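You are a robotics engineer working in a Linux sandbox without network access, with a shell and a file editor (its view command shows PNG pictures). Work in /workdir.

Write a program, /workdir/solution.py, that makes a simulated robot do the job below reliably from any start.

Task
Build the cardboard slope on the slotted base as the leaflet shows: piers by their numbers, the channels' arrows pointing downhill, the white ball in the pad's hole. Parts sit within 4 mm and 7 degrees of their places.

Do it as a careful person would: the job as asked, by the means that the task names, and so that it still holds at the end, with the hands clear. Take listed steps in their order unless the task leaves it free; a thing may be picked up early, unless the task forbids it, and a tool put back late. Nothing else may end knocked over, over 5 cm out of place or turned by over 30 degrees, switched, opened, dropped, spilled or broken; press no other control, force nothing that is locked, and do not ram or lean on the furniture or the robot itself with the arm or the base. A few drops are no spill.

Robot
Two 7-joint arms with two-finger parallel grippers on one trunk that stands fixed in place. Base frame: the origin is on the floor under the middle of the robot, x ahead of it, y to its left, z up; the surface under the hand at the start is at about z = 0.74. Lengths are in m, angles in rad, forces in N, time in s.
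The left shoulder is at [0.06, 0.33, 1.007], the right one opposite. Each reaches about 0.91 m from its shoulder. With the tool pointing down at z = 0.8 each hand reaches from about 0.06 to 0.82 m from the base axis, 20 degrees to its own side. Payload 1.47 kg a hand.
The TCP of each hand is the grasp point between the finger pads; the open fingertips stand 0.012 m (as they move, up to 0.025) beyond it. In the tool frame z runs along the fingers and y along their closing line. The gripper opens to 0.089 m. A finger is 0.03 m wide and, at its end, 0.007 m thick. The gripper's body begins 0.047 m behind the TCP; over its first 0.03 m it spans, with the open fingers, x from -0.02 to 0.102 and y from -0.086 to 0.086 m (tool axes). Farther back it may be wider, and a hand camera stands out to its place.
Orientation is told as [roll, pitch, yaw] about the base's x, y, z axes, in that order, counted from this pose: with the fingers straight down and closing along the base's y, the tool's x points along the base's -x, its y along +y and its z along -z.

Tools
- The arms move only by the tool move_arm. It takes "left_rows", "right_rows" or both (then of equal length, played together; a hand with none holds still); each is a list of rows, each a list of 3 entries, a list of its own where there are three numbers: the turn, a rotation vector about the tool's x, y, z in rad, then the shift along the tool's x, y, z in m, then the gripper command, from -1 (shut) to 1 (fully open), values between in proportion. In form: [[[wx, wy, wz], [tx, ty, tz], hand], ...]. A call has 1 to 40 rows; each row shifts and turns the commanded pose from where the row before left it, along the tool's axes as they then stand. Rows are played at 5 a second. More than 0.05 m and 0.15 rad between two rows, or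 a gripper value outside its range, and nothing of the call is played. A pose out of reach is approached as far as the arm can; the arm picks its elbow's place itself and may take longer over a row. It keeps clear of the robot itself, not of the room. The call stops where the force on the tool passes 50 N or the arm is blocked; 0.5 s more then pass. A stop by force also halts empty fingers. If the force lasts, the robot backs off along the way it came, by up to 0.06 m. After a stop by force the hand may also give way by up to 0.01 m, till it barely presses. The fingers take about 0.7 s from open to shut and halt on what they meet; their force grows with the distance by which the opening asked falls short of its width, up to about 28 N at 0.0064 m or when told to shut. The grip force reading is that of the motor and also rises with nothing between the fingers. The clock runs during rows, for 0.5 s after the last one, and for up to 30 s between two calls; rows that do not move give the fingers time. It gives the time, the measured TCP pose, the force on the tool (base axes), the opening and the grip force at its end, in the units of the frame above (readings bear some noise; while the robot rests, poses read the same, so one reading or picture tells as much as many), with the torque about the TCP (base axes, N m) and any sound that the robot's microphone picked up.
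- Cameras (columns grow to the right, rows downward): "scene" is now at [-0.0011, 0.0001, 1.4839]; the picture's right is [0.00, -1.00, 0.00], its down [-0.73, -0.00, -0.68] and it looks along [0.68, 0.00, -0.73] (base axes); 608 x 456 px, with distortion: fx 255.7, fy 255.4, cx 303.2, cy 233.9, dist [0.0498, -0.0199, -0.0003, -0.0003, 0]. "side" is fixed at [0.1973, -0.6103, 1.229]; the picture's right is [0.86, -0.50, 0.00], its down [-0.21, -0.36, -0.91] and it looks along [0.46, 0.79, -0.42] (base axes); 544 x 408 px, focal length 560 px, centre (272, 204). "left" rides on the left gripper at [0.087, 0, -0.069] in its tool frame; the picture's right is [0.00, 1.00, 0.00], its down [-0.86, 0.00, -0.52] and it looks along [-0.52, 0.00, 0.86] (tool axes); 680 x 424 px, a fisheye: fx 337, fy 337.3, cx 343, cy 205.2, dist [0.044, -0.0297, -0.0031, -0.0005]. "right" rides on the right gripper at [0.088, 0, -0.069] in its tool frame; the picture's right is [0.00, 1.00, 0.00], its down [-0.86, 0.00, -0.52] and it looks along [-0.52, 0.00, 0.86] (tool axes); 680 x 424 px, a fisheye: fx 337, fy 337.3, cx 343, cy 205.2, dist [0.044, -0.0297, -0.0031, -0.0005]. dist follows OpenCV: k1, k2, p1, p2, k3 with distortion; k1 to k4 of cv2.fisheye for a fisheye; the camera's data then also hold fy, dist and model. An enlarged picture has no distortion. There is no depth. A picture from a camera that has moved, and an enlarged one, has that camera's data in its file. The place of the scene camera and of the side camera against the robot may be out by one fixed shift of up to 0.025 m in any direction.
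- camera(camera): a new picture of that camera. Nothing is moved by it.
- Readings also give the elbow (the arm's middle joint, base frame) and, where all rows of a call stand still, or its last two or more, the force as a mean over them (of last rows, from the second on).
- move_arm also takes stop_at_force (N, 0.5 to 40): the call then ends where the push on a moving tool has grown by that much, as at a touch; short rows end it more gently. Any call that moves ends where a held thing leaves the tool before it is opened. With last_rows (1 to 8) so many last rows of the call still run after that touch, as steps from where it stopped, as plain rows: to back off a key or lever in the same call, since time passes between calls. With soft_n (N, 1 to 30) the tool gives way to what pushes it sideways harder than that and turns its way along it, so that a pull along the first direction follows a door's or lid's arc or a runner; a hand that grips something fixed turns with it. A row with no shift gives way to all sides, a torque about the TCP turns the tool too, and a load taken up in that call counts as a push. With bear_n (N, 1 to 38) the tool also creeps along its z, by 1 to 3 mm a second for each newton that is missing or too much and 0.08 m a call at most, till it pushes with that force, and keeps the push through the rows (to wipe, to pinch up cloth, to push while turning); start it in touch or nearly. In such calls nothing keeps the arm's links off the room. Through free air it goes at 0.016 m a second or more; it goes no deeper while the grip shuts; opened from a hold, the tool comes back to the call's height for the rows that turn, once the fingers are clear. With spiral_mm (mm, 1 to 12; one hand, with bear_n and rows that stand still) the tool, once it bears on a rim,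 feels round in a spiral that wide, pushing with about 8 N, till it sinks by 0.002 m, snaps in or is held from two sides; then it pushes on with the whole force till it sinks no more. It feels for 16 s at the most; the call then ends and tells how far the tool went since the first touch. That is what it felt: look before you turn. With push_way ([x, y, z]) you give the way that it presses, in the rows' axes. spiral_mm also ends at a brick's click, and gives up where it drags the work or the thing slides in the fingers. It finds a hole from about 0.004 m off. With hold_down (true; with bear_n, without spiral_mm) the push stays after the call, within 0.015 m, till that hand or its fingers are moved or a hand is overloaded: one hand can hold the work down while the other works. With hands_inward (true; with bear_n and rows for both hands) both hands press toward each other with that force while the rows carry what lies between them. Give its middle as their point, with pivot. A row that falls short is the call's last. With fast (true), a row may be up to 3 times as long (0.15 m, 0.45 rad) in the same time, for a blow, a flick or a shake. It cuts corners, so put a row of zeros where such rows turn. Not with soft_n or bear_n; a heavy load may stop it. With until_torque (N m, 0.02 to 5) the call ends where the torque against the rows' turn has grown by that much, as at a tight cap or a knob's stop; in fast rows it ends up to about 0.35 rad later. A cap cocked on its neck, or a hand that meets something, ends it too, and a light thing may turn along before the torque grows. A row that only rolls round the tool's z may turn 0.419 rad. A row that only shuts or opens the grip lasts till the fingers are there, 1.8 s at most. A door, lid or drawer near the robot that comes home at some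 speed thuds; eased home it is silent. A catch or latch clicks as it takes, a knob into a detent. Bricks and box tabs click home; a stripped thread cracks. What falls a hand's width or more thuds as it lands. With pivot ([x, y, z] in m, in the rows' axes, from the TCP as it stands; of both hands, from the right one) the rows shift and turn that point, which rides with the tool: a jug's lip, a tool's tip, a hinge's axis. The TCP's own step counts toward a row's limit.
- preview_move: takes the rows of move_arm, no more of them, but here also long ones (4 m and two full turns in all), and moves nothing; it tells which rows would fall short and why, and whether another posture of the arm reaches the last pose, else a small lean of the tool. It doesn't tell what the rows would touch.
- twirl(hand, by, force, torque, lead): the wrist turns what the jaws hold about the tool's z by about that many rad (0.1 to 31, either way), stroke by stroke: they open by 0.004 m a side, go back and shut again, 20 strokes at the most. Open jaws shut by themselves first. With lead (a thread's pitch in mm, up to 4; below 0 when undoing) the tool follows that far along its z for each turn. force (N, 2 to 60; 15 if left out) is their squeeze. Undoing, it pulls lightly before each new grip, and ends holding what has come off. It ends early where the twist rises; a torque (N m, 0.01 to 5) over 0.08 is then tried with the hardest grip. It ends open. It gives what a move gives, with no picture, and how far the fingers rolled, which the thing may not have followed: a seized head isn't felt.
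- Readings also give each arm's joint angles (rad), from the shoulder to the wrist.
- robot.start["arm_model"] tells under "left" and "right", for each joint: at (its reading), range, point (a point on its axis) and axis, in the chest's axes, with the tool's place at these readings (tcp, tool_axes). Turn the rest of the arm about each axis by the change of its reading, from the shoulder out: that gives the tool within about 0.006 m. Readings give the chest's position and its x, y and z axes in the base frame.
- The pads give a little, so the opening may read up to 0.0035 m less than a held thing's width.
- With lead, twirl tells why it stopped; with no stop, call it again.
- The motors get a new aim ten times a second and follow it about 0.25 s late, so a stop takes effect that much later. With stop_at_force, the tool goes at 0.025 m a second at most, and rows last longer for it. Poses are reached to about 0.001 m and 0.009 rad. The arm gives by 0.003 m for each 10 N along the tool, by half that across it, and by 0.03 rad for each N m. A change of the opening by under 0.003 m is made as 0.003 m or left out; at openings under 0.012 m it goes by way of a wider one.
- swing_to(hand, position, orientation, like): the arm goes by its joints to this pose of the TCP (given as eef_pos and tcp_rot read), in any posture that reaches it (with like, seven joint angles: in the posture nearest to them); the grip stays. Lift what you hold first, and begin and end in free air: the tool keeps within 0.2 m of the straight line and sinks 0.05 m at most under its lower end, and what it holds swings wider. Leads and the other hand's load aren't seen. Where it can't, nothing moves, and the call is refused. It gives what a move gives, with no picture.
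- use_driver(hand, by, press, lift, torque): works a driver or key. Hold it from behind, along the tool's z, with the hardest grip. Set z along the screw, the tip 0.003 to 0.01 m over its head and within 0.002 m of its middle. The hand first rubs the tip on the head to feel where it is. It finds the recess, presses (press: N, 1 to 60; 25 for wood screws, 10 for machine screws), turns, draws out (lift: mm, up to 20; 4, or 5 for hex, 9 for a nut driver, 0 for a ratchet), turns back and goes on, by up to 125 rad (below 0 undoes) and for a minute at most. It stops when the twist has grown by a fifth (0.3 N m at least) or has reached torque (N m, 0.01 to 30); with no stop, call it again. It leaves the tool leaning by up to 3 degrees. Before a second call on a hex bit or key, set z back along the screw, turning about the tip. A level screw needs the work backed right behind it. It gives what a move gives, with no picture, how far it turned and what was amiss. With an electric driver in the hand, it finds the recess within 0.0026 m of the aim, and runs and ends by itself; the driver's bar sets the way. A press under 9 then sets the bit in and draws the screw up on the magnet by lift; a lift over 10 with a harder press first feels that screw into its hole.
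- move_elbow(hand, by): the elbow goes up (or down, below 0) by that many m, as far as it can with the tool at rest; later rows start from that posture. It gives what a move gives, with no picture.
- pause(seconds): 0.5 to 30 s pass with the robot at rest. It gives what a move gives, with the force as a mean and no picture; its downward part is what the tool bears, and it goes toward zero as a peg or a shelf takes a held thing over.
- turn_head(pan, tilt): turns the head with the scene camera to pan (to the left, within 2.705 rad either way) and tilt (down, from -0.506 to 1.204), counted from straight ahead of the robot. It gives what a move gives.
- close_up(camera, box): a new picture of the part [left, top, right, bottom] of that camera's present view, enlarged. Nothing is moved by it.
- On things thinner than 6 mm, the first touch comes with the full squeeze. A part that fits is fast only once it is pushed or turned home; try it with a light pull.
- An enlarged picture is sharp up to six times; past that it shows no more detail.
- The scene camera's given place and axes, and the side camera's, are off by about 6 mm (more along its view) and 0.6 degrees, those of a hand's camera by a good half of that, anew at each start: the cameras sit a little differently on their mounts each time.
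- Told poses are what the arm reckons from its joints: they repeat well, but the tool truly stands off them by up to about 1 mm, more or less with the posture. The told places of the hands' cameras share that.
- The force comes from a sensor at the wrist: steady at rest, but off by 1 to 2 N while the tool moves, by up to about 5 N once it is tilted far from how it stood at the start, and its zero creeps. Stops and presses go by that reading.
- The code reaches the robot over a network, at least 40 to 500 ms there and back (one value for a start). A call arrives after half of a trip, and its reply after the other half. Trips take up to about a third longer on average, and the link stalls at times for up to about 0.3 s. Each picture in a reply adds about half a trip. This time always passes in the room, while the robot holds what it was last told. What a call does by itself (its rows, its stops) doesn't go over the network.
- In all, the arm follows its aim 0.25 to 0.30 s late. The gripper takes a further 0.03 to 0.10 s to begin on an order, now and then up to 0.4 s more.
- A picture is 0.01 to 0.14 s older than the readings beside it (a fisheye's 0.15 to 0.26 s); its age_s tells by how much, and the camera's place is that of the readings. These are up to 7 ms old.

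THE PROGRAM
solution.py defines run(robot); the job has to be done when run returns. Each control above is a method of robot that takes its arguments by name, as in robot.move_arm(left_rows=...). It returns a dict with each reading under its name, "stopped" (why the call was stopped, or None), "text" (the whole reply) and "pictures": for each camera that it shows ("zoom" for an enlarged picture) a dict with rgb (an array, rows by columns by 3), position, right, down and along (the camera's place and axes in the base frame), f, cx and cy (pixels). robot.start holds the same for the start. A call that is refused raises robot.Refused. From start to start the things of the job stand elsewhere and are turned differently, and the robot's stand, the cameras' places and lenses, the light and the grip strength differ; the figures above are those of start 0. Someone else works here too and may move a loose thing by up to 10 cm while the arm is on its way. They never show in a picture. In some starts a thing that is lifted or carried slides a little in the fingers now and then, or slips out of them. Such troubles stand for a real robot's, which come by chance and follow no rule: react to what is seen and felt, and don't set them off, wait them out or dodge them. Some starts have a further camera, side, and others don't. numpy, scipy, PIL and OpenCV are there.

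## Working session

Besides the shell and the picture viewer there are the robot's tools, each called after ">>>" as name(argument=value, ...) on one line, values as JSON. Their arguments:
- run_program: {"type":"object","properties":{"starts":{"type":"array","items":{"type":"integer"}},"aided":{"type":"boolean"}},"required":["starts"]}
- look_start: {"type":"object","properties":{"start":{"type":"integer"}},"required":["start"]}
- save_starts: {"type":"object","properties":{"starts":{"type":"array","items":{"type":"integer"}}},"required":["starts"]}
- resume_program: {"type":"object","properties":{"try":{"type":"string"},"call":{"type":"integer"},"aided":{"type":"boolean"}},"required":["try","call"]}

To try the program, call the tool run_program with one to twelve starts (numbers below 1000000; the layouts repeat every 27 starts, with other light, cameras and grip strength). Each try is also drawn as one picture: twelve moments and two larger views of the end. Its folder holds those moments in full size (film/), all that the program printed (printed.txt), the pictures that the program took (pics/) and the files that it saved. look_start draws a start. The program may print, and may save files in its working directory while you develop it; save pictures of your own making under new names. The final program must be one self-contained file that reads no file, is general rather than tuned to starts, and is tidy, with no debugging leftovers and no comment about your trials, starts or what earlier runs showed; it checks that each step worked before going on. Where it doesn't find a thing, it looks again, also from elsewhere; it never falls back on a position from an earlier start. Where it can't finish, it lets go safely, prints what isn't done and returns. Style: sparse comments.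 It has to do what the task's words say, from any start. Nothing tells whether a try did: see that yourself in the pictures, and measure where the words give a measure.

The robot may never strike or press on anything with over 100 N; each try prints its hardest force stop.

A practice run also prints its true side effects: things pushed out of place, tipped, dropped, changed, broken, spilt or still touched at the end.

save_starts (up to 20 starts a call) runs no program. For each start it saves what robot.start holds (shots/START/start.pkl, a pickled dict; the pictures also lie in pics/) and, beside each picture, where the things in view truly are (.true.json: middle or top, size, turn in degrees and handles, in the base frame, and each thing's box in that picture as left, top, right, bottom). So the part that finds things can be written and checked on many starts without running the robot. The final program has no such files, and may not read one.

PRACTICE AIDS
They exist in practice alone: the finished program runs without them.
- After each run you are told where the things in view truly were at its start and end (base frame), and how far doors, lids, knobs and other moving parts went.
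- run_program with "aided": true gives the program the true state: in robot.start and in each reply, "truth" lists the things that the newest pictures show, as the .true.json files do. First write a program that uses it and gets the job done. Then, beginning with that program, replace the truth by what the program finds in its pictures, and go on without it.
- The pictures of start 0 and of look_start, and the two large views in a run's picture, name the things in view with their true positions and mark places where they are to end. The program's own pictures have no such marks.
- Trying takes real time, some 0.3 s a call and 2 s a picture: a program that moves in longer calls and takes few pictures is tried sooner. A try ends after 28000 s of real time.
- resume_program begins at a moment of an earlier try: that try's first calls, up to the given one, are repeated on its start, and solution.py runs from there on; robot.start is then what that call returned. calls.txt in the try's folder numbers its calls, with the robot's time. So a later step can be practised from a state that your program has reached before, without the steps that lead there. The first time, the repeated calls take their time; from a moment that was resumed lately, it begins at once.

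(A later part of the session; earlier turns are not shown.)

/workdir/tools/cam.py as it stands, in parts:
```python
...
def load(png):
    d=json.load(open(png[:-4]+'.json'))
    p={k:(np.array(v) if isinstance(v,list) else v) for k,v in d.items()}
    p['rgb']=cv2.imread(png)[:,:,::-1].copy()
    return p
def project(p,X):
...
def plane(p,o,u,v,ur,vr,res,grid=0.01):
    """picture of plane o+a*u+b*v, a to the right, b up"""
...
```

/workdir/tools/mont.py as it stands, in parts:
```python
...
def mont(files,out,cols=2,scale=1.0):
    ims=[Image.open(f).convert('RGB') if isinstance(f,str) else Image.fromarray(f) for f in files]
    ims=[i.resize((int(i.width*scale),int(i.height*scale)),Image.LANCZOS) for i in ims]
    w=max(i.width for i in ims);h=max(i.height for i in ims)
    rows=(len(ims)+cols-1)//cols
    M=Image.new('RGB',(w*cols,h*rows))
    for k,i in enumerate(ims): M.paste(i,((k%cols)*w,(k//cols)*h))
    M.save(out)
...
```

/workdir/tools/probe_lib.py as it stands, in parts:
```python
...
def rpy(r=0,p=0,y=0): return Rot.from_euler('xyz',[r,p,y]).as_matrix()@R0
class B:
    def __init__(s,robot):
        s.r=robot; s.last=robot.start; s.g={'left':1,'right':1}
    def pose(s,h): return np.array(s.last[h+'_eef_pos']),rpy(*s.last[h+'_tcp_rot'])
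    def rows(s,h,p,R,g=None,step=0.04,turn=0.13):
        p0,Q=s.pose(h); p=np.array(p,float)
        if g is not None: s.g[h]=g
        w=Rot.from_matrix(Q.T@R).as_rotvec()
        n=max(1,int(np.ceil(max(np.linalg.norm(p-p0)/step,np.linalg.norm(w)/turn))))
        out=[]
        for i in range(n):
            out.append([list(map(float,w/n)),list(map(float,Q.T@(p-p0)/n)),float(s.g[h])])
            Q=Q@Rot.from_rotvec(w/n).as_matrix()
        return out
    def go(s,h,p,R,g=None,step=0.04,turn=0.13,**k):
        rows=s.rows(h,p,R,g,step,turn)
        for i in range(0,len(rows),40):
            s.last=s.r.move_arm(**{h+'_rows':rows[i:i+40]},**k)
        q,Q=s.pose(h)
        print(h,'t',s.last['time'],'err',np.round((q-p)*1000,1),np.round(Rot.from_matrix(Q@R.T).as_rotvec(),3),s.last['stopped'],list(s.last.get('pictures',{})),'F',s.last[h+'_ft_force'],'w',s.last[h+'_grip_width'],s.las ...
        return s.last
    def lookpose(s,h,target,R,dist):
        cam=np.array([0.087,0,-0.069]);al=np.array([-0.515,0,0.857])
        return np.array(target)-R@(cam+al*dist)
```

```bash
cd /workdir; head -32 $(ls -d runs/* | tail -1)/printed.txt
```

```text
right t 2.4 err [-0.5 -0.7  0.6] [0.002 0.002 0.002] None [] F [0.2, 0.6, -0.1] w 0.0888 0.1 [0.489, -0.417, -0.354, 2.323, -0.147, 1.216, -2.929]
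left t 4.7 err [0.4 0.3 0.1] [0.003 0.002 0.003] None [] F [0.6, -0.5, 0.4] w 0.0888 0.0 [1.365, 0.182, -1.012, 2.121, 0.188, 0.934, -2.892]
start 4.7 [0.4 0.3 0.1] [0.003, 0.002, 0.003] [1.365, 0.182, -1.012, 2.121, 0.188, 0.934, -2.892]
pause 6.2 [ 0.2 -0.1  0.1] [0.0, -0.002, 0.003] [1.367, 0.176, -1.012, 2.126, 0.187, 0.929, -2.889]
pause 7.7 [ 0.2 -0.1  0.1] [0.0, -0.002, 0.003] [1.367, 0.176, -1.012, 2.126, 0.187, 0.929, -2.889]
zero 9.0 [ 0.2 -0.1  0.1] [0.0, -0.002, 0.003] [1.367, 0.176, -1.012, 2.126, 0.187, 0.929, -2.889]
zero 10.3 [ 0.2 -0.1  0.1] [0.0, -0.002, 0.003] [1.367, 0.176, -1.012, 2.126, 0.187, 0.929, -2.889]
y+0.4 11.6 [ 0.2 -0.1  0.1] [0.0, -0.002, 0.003] [1.367, 0.176, -1.012, 2.126, 0.187, 0.929, -2.889]
y+0.4 12.8 [0.2 1.2 0.1] [0.0, -0.002, 0.003] [1.367, 0.175, -1.012, 2.128, 0.185, 0.929, -2.89]
y+0.4 14.1 [0.2 1.  0.1] [0.0, -0.002, 0.003] [1.367, 0.175, -1.012, 2.128, 0.185, 0.929, -2.89]
y+0.4 15.4 [0.2 1.  0.1] [0.0, -0.002, 0.003] [1.367, 0.175, -1.012, 2.128, 0.185, 0.929, -2.89]
y+0.4 16.8 [0.1 2.1 0. ] [0.0, -0.002, 0.003] [1.365, 0.173, -1.014, 2.129, 0.183, 0.927, -2.89]
y+0.4 18.1 [0.1 2.  0. ] [0.0, -0.002, 0.003] [1.365, 0.173, -1.014, 2.129, 0.183, 0.927, -2.89]
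y-0.4 19.5 [0.1 2.  0. ] [0.0, -0.002, 0.003] [1.365, 0.173, -1.014, 2.129, 0.183, 0.927, -2.89]
y-0.4 20.9 [0.1 2.  0. ] [0.0, -0.002, 0.003] [1.365, 0.173, -1.014, 2.129, 0.183, 0.927, -2.89]
y-0.4 22.1 [0.1 0.8 0.2] [0.0, -0.002, 0.003] [1.365, 0.175, -1.012, 2.128, 0.185, 0.929, -2.89]
y-0.4 23.4 [0.1 0.9 0.2] [0.0, -0.002, 0.003] [1.365, 0.175, -1.012, 2.128, 0.185, 0.929, -2.89]
y-0.4 24.6 [ 0.2 -0.1  0.3] [0.0, -0.002, 0.003] [1.365, 0.176, -1.011, 2.126, 0.187, 0.929, -2.889]
y-0.4 25.9 [0.2 0.  0.3] [0.0, -0.002, 0.003] [1.365, 0.176, -1.011, 2.126, 0.187, 0.929, -2.889]
x+0.4 27.2 [ 0.2 -0.1  0.3] [0.0, -0.002, 0.003] [1.365, 0.176, -1.011, 2.126, 0.187, 0.929, -2.889]
x+0.4 28.6 [ 1.1 -0.3  0.2] [0.0, -0.002, 0.003] [1.361, 0.182, -1.009, 2.122, 0.19, 0.93, -2.892]
x+0.4 29.8 [ 1.  -0.2  0.2] [0.0, -0.002, 0.003] [1.361, 0.182, -1.009, 2.122, 0.19, 0.93, -2.892]
x+0.4 31.1 [ 2.  -0.2  0. ] [0.0, -0.002, 0.003] [1.358, 0.185, -1.007, 2.119, 0.195, 0.932, -2.897]
x+0.4 32.5 [ 2.  -0.2  0. ] [0.0, -0.002, 0.003] [1.358, 0.185, -1.007, 2.119, 0.195, 0.932, -2.897]
x+0.4 33.8 [ 2.  -0.2  0. ] [0.0, -0.002, 0.003] [1.358, 0.185, -1.007, 2.119, 0.195, 0.93, -2.897]
x-0.4 35.0 [ 2.  -0.2  0. ] [0.0, -0.002, 0.003] [1.358, 0.185, -1.007, 2.119, 0.195, 0.93, -2.897]
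x-0.4 36.3 [ 2.  -0.2  0. ] [0.0, -0.002, 0.003] [1.358, 0.185, -1.007, 2.119, 0.195, 0.93, -2.897]
x-0.4 37.6 [ 1.  -0.2  0. ] [0.0, -0.002, 0.003] [1.361, 0.18, -1.007, 2.122, 0.19, 0.93, -2.892]
x-0.4 38.8 [ 1.1 -0.2  0.1] [0.0, -0.002, 0.003] [1.361, 0.182, -1.007, 2.122, 0.19, 0.93, -2.892]
x-0.4 40.1 [ 1.1 -0.2  0.1] [0.0, -0.002, 0.003] [1.361, 0.182, -1.007, 2.122, 0.19, 0.93, -2.892]
x-0.4 41.3 [-0.2  0.  -0.1] [0.0, -0.002, 0.003] [1.365, 0.176, -1.009, 2.126, 0.187, 0.929, -2.889]
z-3 42.6 [ 0.2 -0.1 -3.2] [0.0, 0.0, 0.003] [1.36, 0.183, -1.004, 2.129, 0.194, 0.922, -2.894]
```

```bash
cd /workdir; python3 - <<'E'
import re
s=open('tools/probe_lib.py').read()
s=s.replace("s.g={'left':1,'right':1}","s.g={'left':1,'right':1}; s.cmd={h:s.pose(h) for h in s.g}")
s=s.replace("p0,Q=s.pose(h); p=","p0,Q=s.cmd[h]; p=")
s=s.replace("        q,Q=s.pose(h)\n","        q,Q=s.pose(h); s.cmd[h]=(q,Q) if s.last['stopped'] else (np.array(p,float),R)\n")
s+='''
def G(w): return w/0.089*2-1
from cam import project
def zoomat(robot,cam,X,half,p=None):
    p=p or robot.camera(camera=cam)['pictures'][cam]
    u,v=project(p,X)
    H,W=p['rgb'].shape[:2]
    return robot.close_up(camera=cam,box=[int(max(0,u-half)),int(max(0,v-half)),int(min(W,u+half)),int(min(H,v+half))])
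'''
open('tools/probe_lib.py','w').write(s)
E
cat > solution.py <<'E'
import sys,time; sys.path.insert(0,'/workdir/tools')
from probe_lib import *
d=np.radians
def run(robot):
    b=B(robot)
    b.go('right',[0.56,-0.2,1.10],rpy())
    b.go('left',[0.56,0.2,1.10],rpy())
    robot.camera(camera='left');robot.camera(camera='right')
    for h,P in [('left',[0.64,0.36,0.83]),('left',[0.68,0.15,0.83]),('left',[0.69,0.03,0.83]),('left',[0.55,0.3,0.83]),('left',[0.55,-0.05,0.83]),('left',[0.55,-0.22,0.81]),('right',[0.55,-0.22,0.81]),('right',[0.55,0.0,0.81]),('right',[0.55,0.25,0.85]),('right',[0.55,-0.38,0.77]),('right',[0.7,-0.1,0.77])]:
        out=[]
        for y in (-170,-90,-25,0,10,25,45,90):
            r=robot.preview_move(**{h+'_rows':b.rows(h,P,rpy(0,0,d(y)))})
            out.append((y,'ok' if 'short' not in r['text'] else r['text'][r['text'].find('('):][:90]))
        print(h,P,out)
    print(r['text'])
    b.go('right',[0.45,-0.2,0.95],rpy(0,0,d(-90)))
    Rl=rpy(0,d(-59),d(-90))
    b.go('left',b.lookpose('left',[0.45,-0.2,0.98],Rl,0.3),Rl)
    for w in (0.089,0.045,0.022,0.006):
        b.go('right',[0.45,-0.2,0.95],rpy(0,0,d(-90)),g=G(w))
        zoomat(robot,'left',[0.45,-0.2,0.99],120)
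    b.go('right',[0.45,-0.2,0.95],rpy(0,0,d(0)))
    zoomat(robot,'left',[0.42,-0.2,1.01],150)
E
```

```text
(no output)
```

>>> run_program(starts=[0])

```text
start 0: the program ran to its end; ended at 77 s after 109 calls; force stops 0; side effects: none; picture: runs/008_start0/film.png
truly, at the start (base frame, m): card pier middle [0.638, 0.217, 0.798], turned -92.0 degrees; card pier middle [0.643, 0.337, 0.79], turned -92.0 degrees; card pier middle [0.637, 0.177, 0.776], turned -92.0 degrees; card pier middle [0.641, 0.297, 0.769], turned -92.0 degrees; card backstop middle [0.64, 0.257, 0.776], turned -92.0 degrees; card channel middle [0.66, -0.055, 0.749], turned -97.0 degrees; card channel middle [0.736, 0.015, 0.749], turned -92.0 degrees; target pad middle [0.654, -0.199, 0.748], turned 31.0 degrees; white ball middle [0.773, -0.197, 0.749], turned -22.0 degrees; pier holder middle [0.64, 0.257, 0.749], turned -92.0 degrees; orange ball middle [0.532, -0.322, 0.755], turned 90.0 degrees; metal spacer middle [0.576, -0.298, 0.76], turned -90.0 degrees
truly, at the end (base frame, m): card pier middle [0.638, 0.217, 0.798], turned -92.0 degrees; card pier middle [0.643, 0.337, 0.79], turned -92.0 degrees; card pier middle [0.637, 0.177, 0.776], turned -92.0 degrees; card pier middle [0.641, 0.297, 0.769], turned -92.0 degrees; card backstop middle [0.64, 0.257, 0.776], turned -92.0 degrees; card channel middle [0.66, -0.055, 0.749], turned -97.0 degrees; card channel middle [0.736, 0.015, 0.749], turned -92.0 degrees; target pad middle [0.654, -0.199, 0.748], turned 31.0 degrees; white ball middle [0.773, -0.197, 0.749], turned -22.0 degrees; orange ball middle [0.532, -0.322, 0.755], turned 90.0 degrees; metal spacer middle [0.576, -0.298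, 0.76], turned -90.0 degrees; metal spacer middle [0.576, -0.346, 0.76], turned -90.0 degrees; orange ball middle [0.532, -0.37, 0.755], turned 90.0 degrees; metal spacer middle [0.624, -0.298, 0.76], turned -90.0 degrees; metal spacer middle [0.624, -0.346, 0.76], turned -90.0 degrees; peg board middle [0.579, -0.37, 0.749], turned -90.0 degrees
 arm; short by 0.006 m and 0.017 rad; no clear posture'), (-25, '(row 8: the arm would meet the other arm; short by 0.006 m and 0.0 rad; no clear posture r'), (0, '(row 8: the arm would meet the other arm; short by 0.005 m and 0.0 rad; no clear posture r'), (10, '(row 8: the arm would meet the other arm; short by 0.005 m and 0.0 rad; no clear posture r'), (25, '(row 8: the arm would meet the other arm; short by 0.006 m and 0.0 rad; no clear posture r'), (45, '(row 8: the arm would meet the other arm; short by 0.006 m and 0.017 rad; no clear posture'), (90, '(row 8: the arm would meet the other arm; short by 0.004 m and 0.017 rad; no clear posture')]
right [0.55, -0.38, 0.77] [(-170, 'ok'), (-90, 'ok'), (-25, 'ok'), (0, 'ok'), (10, 'ok'), (25, 'ok'), (45, '(row 9: joint 7 at its end (1 is at the shoulder); short by 0.007 m and 0.017 rad; another'), (90, '(row 8: joint 7 at its end (1 is at the shoulder); short by 0.029 m and 0.122 rad; another')]
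right [0.7, -0.1, 0.77] [(-170, 'ok'), (-90, 'ok'), (-25, 'ok'), (0, 'ok'), (10, 'ok'), (25, 'ok'), (45, '(row 10: joint 7 at its end (1 is at the shoulder); short by 0.016 m and 0.035 rad; anothe'), (90, '(row 8: joint 7 at its end (1 is at the shoulder); short by 0.025 m and 0.105 rad; another')]
right hand would fall short: row 8, 9, 10, 11, 12, 13 (row 8: joint 7 at its end (1 is at the shoulder); short by 0.025 m and 0.105 rad; another posture of the arm reaches the last pose)
right t 56.1 err [-0.6 -0.3  0.3] [-0.006  0.003 -0.005] None [] F [-0.3, 0.1, -0.2] w 0.0888 0.1 [0.473, -0.175, -0.143, 2.276, -0.033, 1.044, -1.216]
left t 59.7 err [17.9 34.5 14.6] [0.131 0.135 0.247] None [] F [-0.2, 0.6, -0.4] w 0.0888 0.2 [2.349, -2.025, -0.983, 2.26, -1.525, 1.412, -3.061]
right t 61.0 err [-0.4 -0.2  0.4] [-0.005  0.004 -0.001] None [] F [0.0, 0.2, -0.2] w 0.0888 0.0 [0.473, -0.175, -0.143, 2.276, -0.033, 1.044, -1.22]
right t 64.2 err [-0.4 -0.2  0.5] [-0.005  0.004 -0.001] None [] F [-0.1, 0.3, -0.3] w 0.0447 0.1 [0.473, -0.175, -0.143, 2.276, -0.033, 1.044, -1.22]
right t 67.1 err [-0.4 -0.2  0.5] [-0.005  0.004 -0.001] None [] F [0.0, 0.2, -0.3] w 0.0216 0.0 [0.473, -0.175, -0.143, 2.276, -0.033, 1.044, -1.22]
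right t 70.2 err [-0.4 -0.2  0.4] [-0.005  0.004 -0.001] None [] F [-0.1, 0.2, -0.3] w 0.0057 0.1 [0.473, -0.175, -0.143, 2.276, -0.033, 1.044, -1.22]
right t 75.5 err [-0.4 -0.8  0.2] [ 0.    -0.003  0.   ] None [] F [-0.2, 0.2, -0.2] w 0.0057 0.1 [0.588, -0.185, -0.255, 2.285, -0.056, 1.033, -2.775]
```

```bash
cd /workdir; r=$(ls -d runs/* | tail -1); head -14 $r/printed.txt | cut -c1-700; ls $r/pics/*.png
```

```text
right t 2.1 err [ 0.1 -0.1  0.4] [0.002 0.003 0.002] None [] F [0.3, 0.4, -0.1] w 0.0888 0.1 [0.471, 0.152, -0.244, 1.478, 0.04, 1.518, -2.916]
left t 5.0 err [-0.5  0.8  0.6] [ 0.    -0.002  0.003] None [] F [-0.1, -0.2, 0.1] w 0.0888 0.0 [1.187, 0.269, -1.112, 1.484, 0.241, 1.536, -3.056]
left [0.64, 0.36, 0.83] [(-170, '(row 7: joint 7 at its end (1 is at the shoulder); short by 0.006 m and 0.052 rad; another'), (-90, '(row 7: joint 7 at its end (1 is at the shoulder); short by 0.015 m and 0.07 rad; another '), (-25, 'ok'), (0, 'ok'), (10, 'ok'), (25, 'ok'), (45, 'ok'), (90, 'ok')]
left [0.68, 0.15, 0.83] [(-170, '(row 8: joint 7 at its end (1 is at the shoulder); short by 0.012 m and 0.122 rad; another'), (-90, '(row 8: joint 7 at its end (1 is at the shoulder); short by 0.022 m and 0.122 rad; another'), (-25, 'ok'), (0, 'ok'), (10, 'ok'), (25, 'ok'), (45, 'ok'), (90, 'ok')]
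left [0.69, 0.03, 0.83] [(-170, '(row 8: joint 7 at its end (1 is at the shoulder); short by 0.013 m and 0.122 rad; another'), (-90, '(row 8: joint 7 at its end (1 is at the shoulder); short by 0.017 m and 0.07 rad; another '), (-25, 'ok'), (0, 'ok'), (10, 'ok'), (25, 'ok'), (45, 'ok'), (90, 'ok')]
left [0.55, 0.3, 0.83] [(-170, '(row 8: joint 7 at its end (1 is at the shoulder); short by 0.008 m and 0.087 rad; another'), (-90, '(row 8: joint 7 at its end (1 is at the shoulder); short by 0.011 m and 0.07 rad; another '), (-25, 'ok'), (0, 'ok'), (10, 'ok'), (25, 'ok'), (45, 'ok'), (90, 'ok')]
left [0.55, -0.05, 0.83] [(-170, '(row 9: joint 7 at its end (1 is at the shoulder); short by 0.01 m and 0.087 rad; another '), (-90, '(row 10: joint 7 at its end (1 is at the shoulder); short by 0.008 m and 0.035 rad; anothe'), (-25, 'ok'), (0, 'ok'), (10, 'ok'), (25, 'ok'), (45, 'ok'), (90, 'ok')]
left [0.55, -0.22, 0.81] [(-170, '(row 9: joint 7 at its end (1 is at the shoulder); short by 0.006 m and 0.035 rad; no clea'), (-90, '(row 9: the arm would meet the other arm; short by 0.02 m and 0.052 rad; no clear posture '), (-25, '(row 9: the arm would meet the other arm; short by 0.022 m and 0.017 rad; no clear posture'), (0, '(row 9: the arm would meet the other arm; short by 0.022 m and 0.0 rad; no clear posture r'), (10, '(row 9: the arm would meet the other arm; short by 0.022 m and 0.0 rad; no clear posture r'), (25, '(row 9: the arm would meet the other arm; short by 0.022 m and 0.017 rad; no clear posture'), (45, '(row 9: the arm would meet the other arm; short by 0.021 m and 0.
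right [0.55, -0.22, 0.81] [(-170, 'ok'), (-90, 'ok'), (-25, 'ok'), (0, 'ok'), (10, 'ok'), (25, 'ok'), (45, 'ok'), (90, '(row 9: joint 7 at its end (1 is at the shoulder); short by 0.017 m and 0.105 rad; another')]
right [0.55, 0.0, 0.81] [(-170, 'ok'), (-90, 'ok'), (-25, 'ok'), (0, 'ok'), (10, 'ok'), (25, 'ok'), (45, 'ok'), (90, '(row 10: joint 7 at its end (1 is at the shoulder); short by 0.011 m and 0.052 rad; anothe')]
right [0.55, 0.25, 0.85] [(-170, '(row 15: the arm would meet the other arm; short by 0.022 m and 0.122 rad; no clear postur'), (-90, '(row 8: the arm would meet the other arm; short by 0.006 m and 0.017 rad; no clear posture'), (-25, '(row 8: the arm would meet the other arm; short by 0.006 m and 0.0 rad; no clear posture r'), (0, '(row 8: the arm would meet the other arm; short by 0.005 m and 0.0 rad; no clear posture r'), (10, '(row 8: the arm would meet the other arm; short by 0.005 m and 0.0 rad; no clear posture r'), (25, '(row 8: the arm would meet the other arm; short by 0.006 m and 0.0 rad; no clear posture r'), (45, '(row 8: the arm would meet the other arm; short by 0.006 m and 0.
right [0.55, -0.38, 0.77] [(-170, 'ok'), (-90, 'ok'), (-25, 'ok'), (0, 'ok'), (10, 'ok'), (25, 'ok'), (45, '(row 9: joint 7 at its end (1 is at the shoulder); short by 0.007 m and 0.017 rad; another'), (90, '(row 8: joint 7 at its end (1 is at the shoulder); short by 0.029 m and 0.122 rad; another')]
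right [0.7, -0.1, 0.77] [(-170, 'ok'), (-90, 'ok'), (-25, 'ok'), (0, 'ok'), (10, 'ok'), (25, 'ok'), (45, '(row 10: joint 7 at its end (1 is at the shoulder); short by 0.016 m and 0.035 rad; anothe'), (90, '(row 8: joint 7 at its end (1 is at the shoulder); short by 0.025 m and 0.105 rad; another')]
right hand would fall short: row 8, 9, 10, 11, 12, 13 (row 8: joint 7 at its end (1 is at the shoulder); short by 0.025 m and 0.105 rad; another posture of the arm reaches the last pose)
runs/008_start0/pics/000_left.png
runs/008_start0/pics/000_right.png
runs/008_start0/pics/000_scene.png
runs/008_start0/pics/000_side.png
runs/008_start0/pics/003_left.png
runs/008_start0/pics/005_right.png
runs/008_start0/pics/106_left.png
runs/008_start0/pics/108_zoom.png
runs/008_start0/pics/110_left.png
runs/008_start0/pics/111_zoom.png
runs/008_start0/pics/114_left.png
runs/008_start0/pics/115_zoom.png
runs/008_start0/pics/117_left.png
runs/008_start0/pics/118_zoom.png
runs/008_start0/pics/121_left.png
runs/008_start0/pics/122_zoom.png
```

```bash
cd /workdir; cat > tools/m2.py <<'E'
import sys,glob;sys.path.insert(0,'tools')
from cam import *; from mont import mont
d='runs/008_start0/pics/'
z=sorted(glob.glob(d+'*zoom.png'))
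ims=[plane(load(f),[0.4496,-0.2+0.012,0.9504],[1,0,0],[0,0,1],(-0.1,0.1),(-0.035,0.13),0.0004) for f in z[:4]]
ims.append(plane(load(z[4]),[0.4496,-0.2+0.0,0.9504],[1,0,0],[0,0,1],(-0.13,0.07),(-0.035,0.13),0.0004))
ims=[(255*(i/255.)**0.6).astype(np.uint8) for i in ims]
mont(ims,'view/a.png',3)
mont([d+'003_left.png',d+'005_right.png'],'view/b.png',2)
E
python3 tools/m2.py
```

```text
(no output)
```

View /workdir/view/a.png

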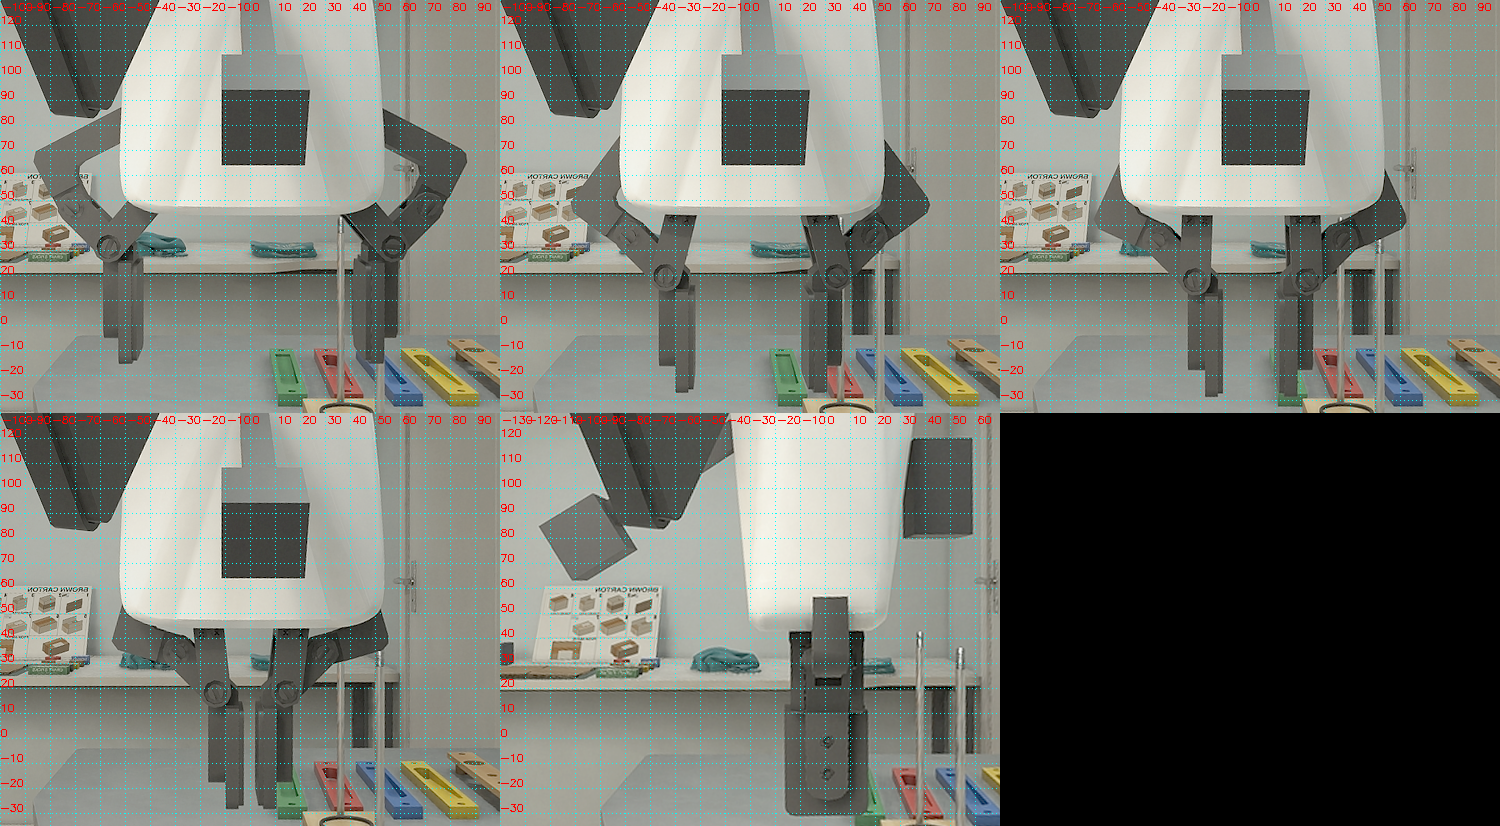

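View /workdir/view/b.png

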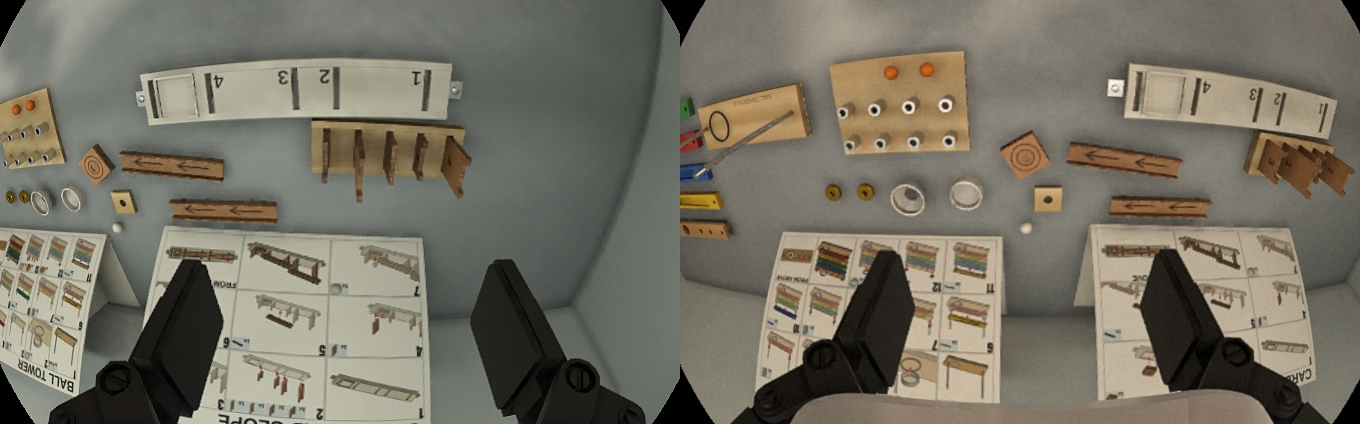

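```bash
cd /workdir; cat > solution.py <<'E'
import sys,time,pickle,json; sys.path.insert(0,'/workdir/tools')
from probe_lib import *
d=np.radians
def run(robot):
    b=B(robot)
    for h,y in (('right',-0.2),('left',0.2)):
        p,R=b.pose(h)
        b.go(h,[p[0],p[1],1.1],R)
    b.go('right',[0.55,-0.2,1.10],rpy(0,d(-5),0))
    b.go('left',[0.55,0.2,1.10],rpy(0,d(-5),0))
    T=[]
    for h in ('left','right'):
        T.append(robot.camera(camera=h).get('truth'))
    T.append(robot.close_up(camera='right',box=[190,20,490,320]).get('truth'))
    b.go('right',[0.30,-0.42,1.10],rpy())
    b.go('left',[0.30,0.42,1.10],rpy())
    robot.turn_head(pan=0,tilt=0.8)
    T.append(robot.close_up(camera='scene',box=[152,120,456,348]).get('truth'))
    json.dump(T,open('truth.json','w'))
    print(b.last['left_elbow'])
E
```

```text
(no output)
```

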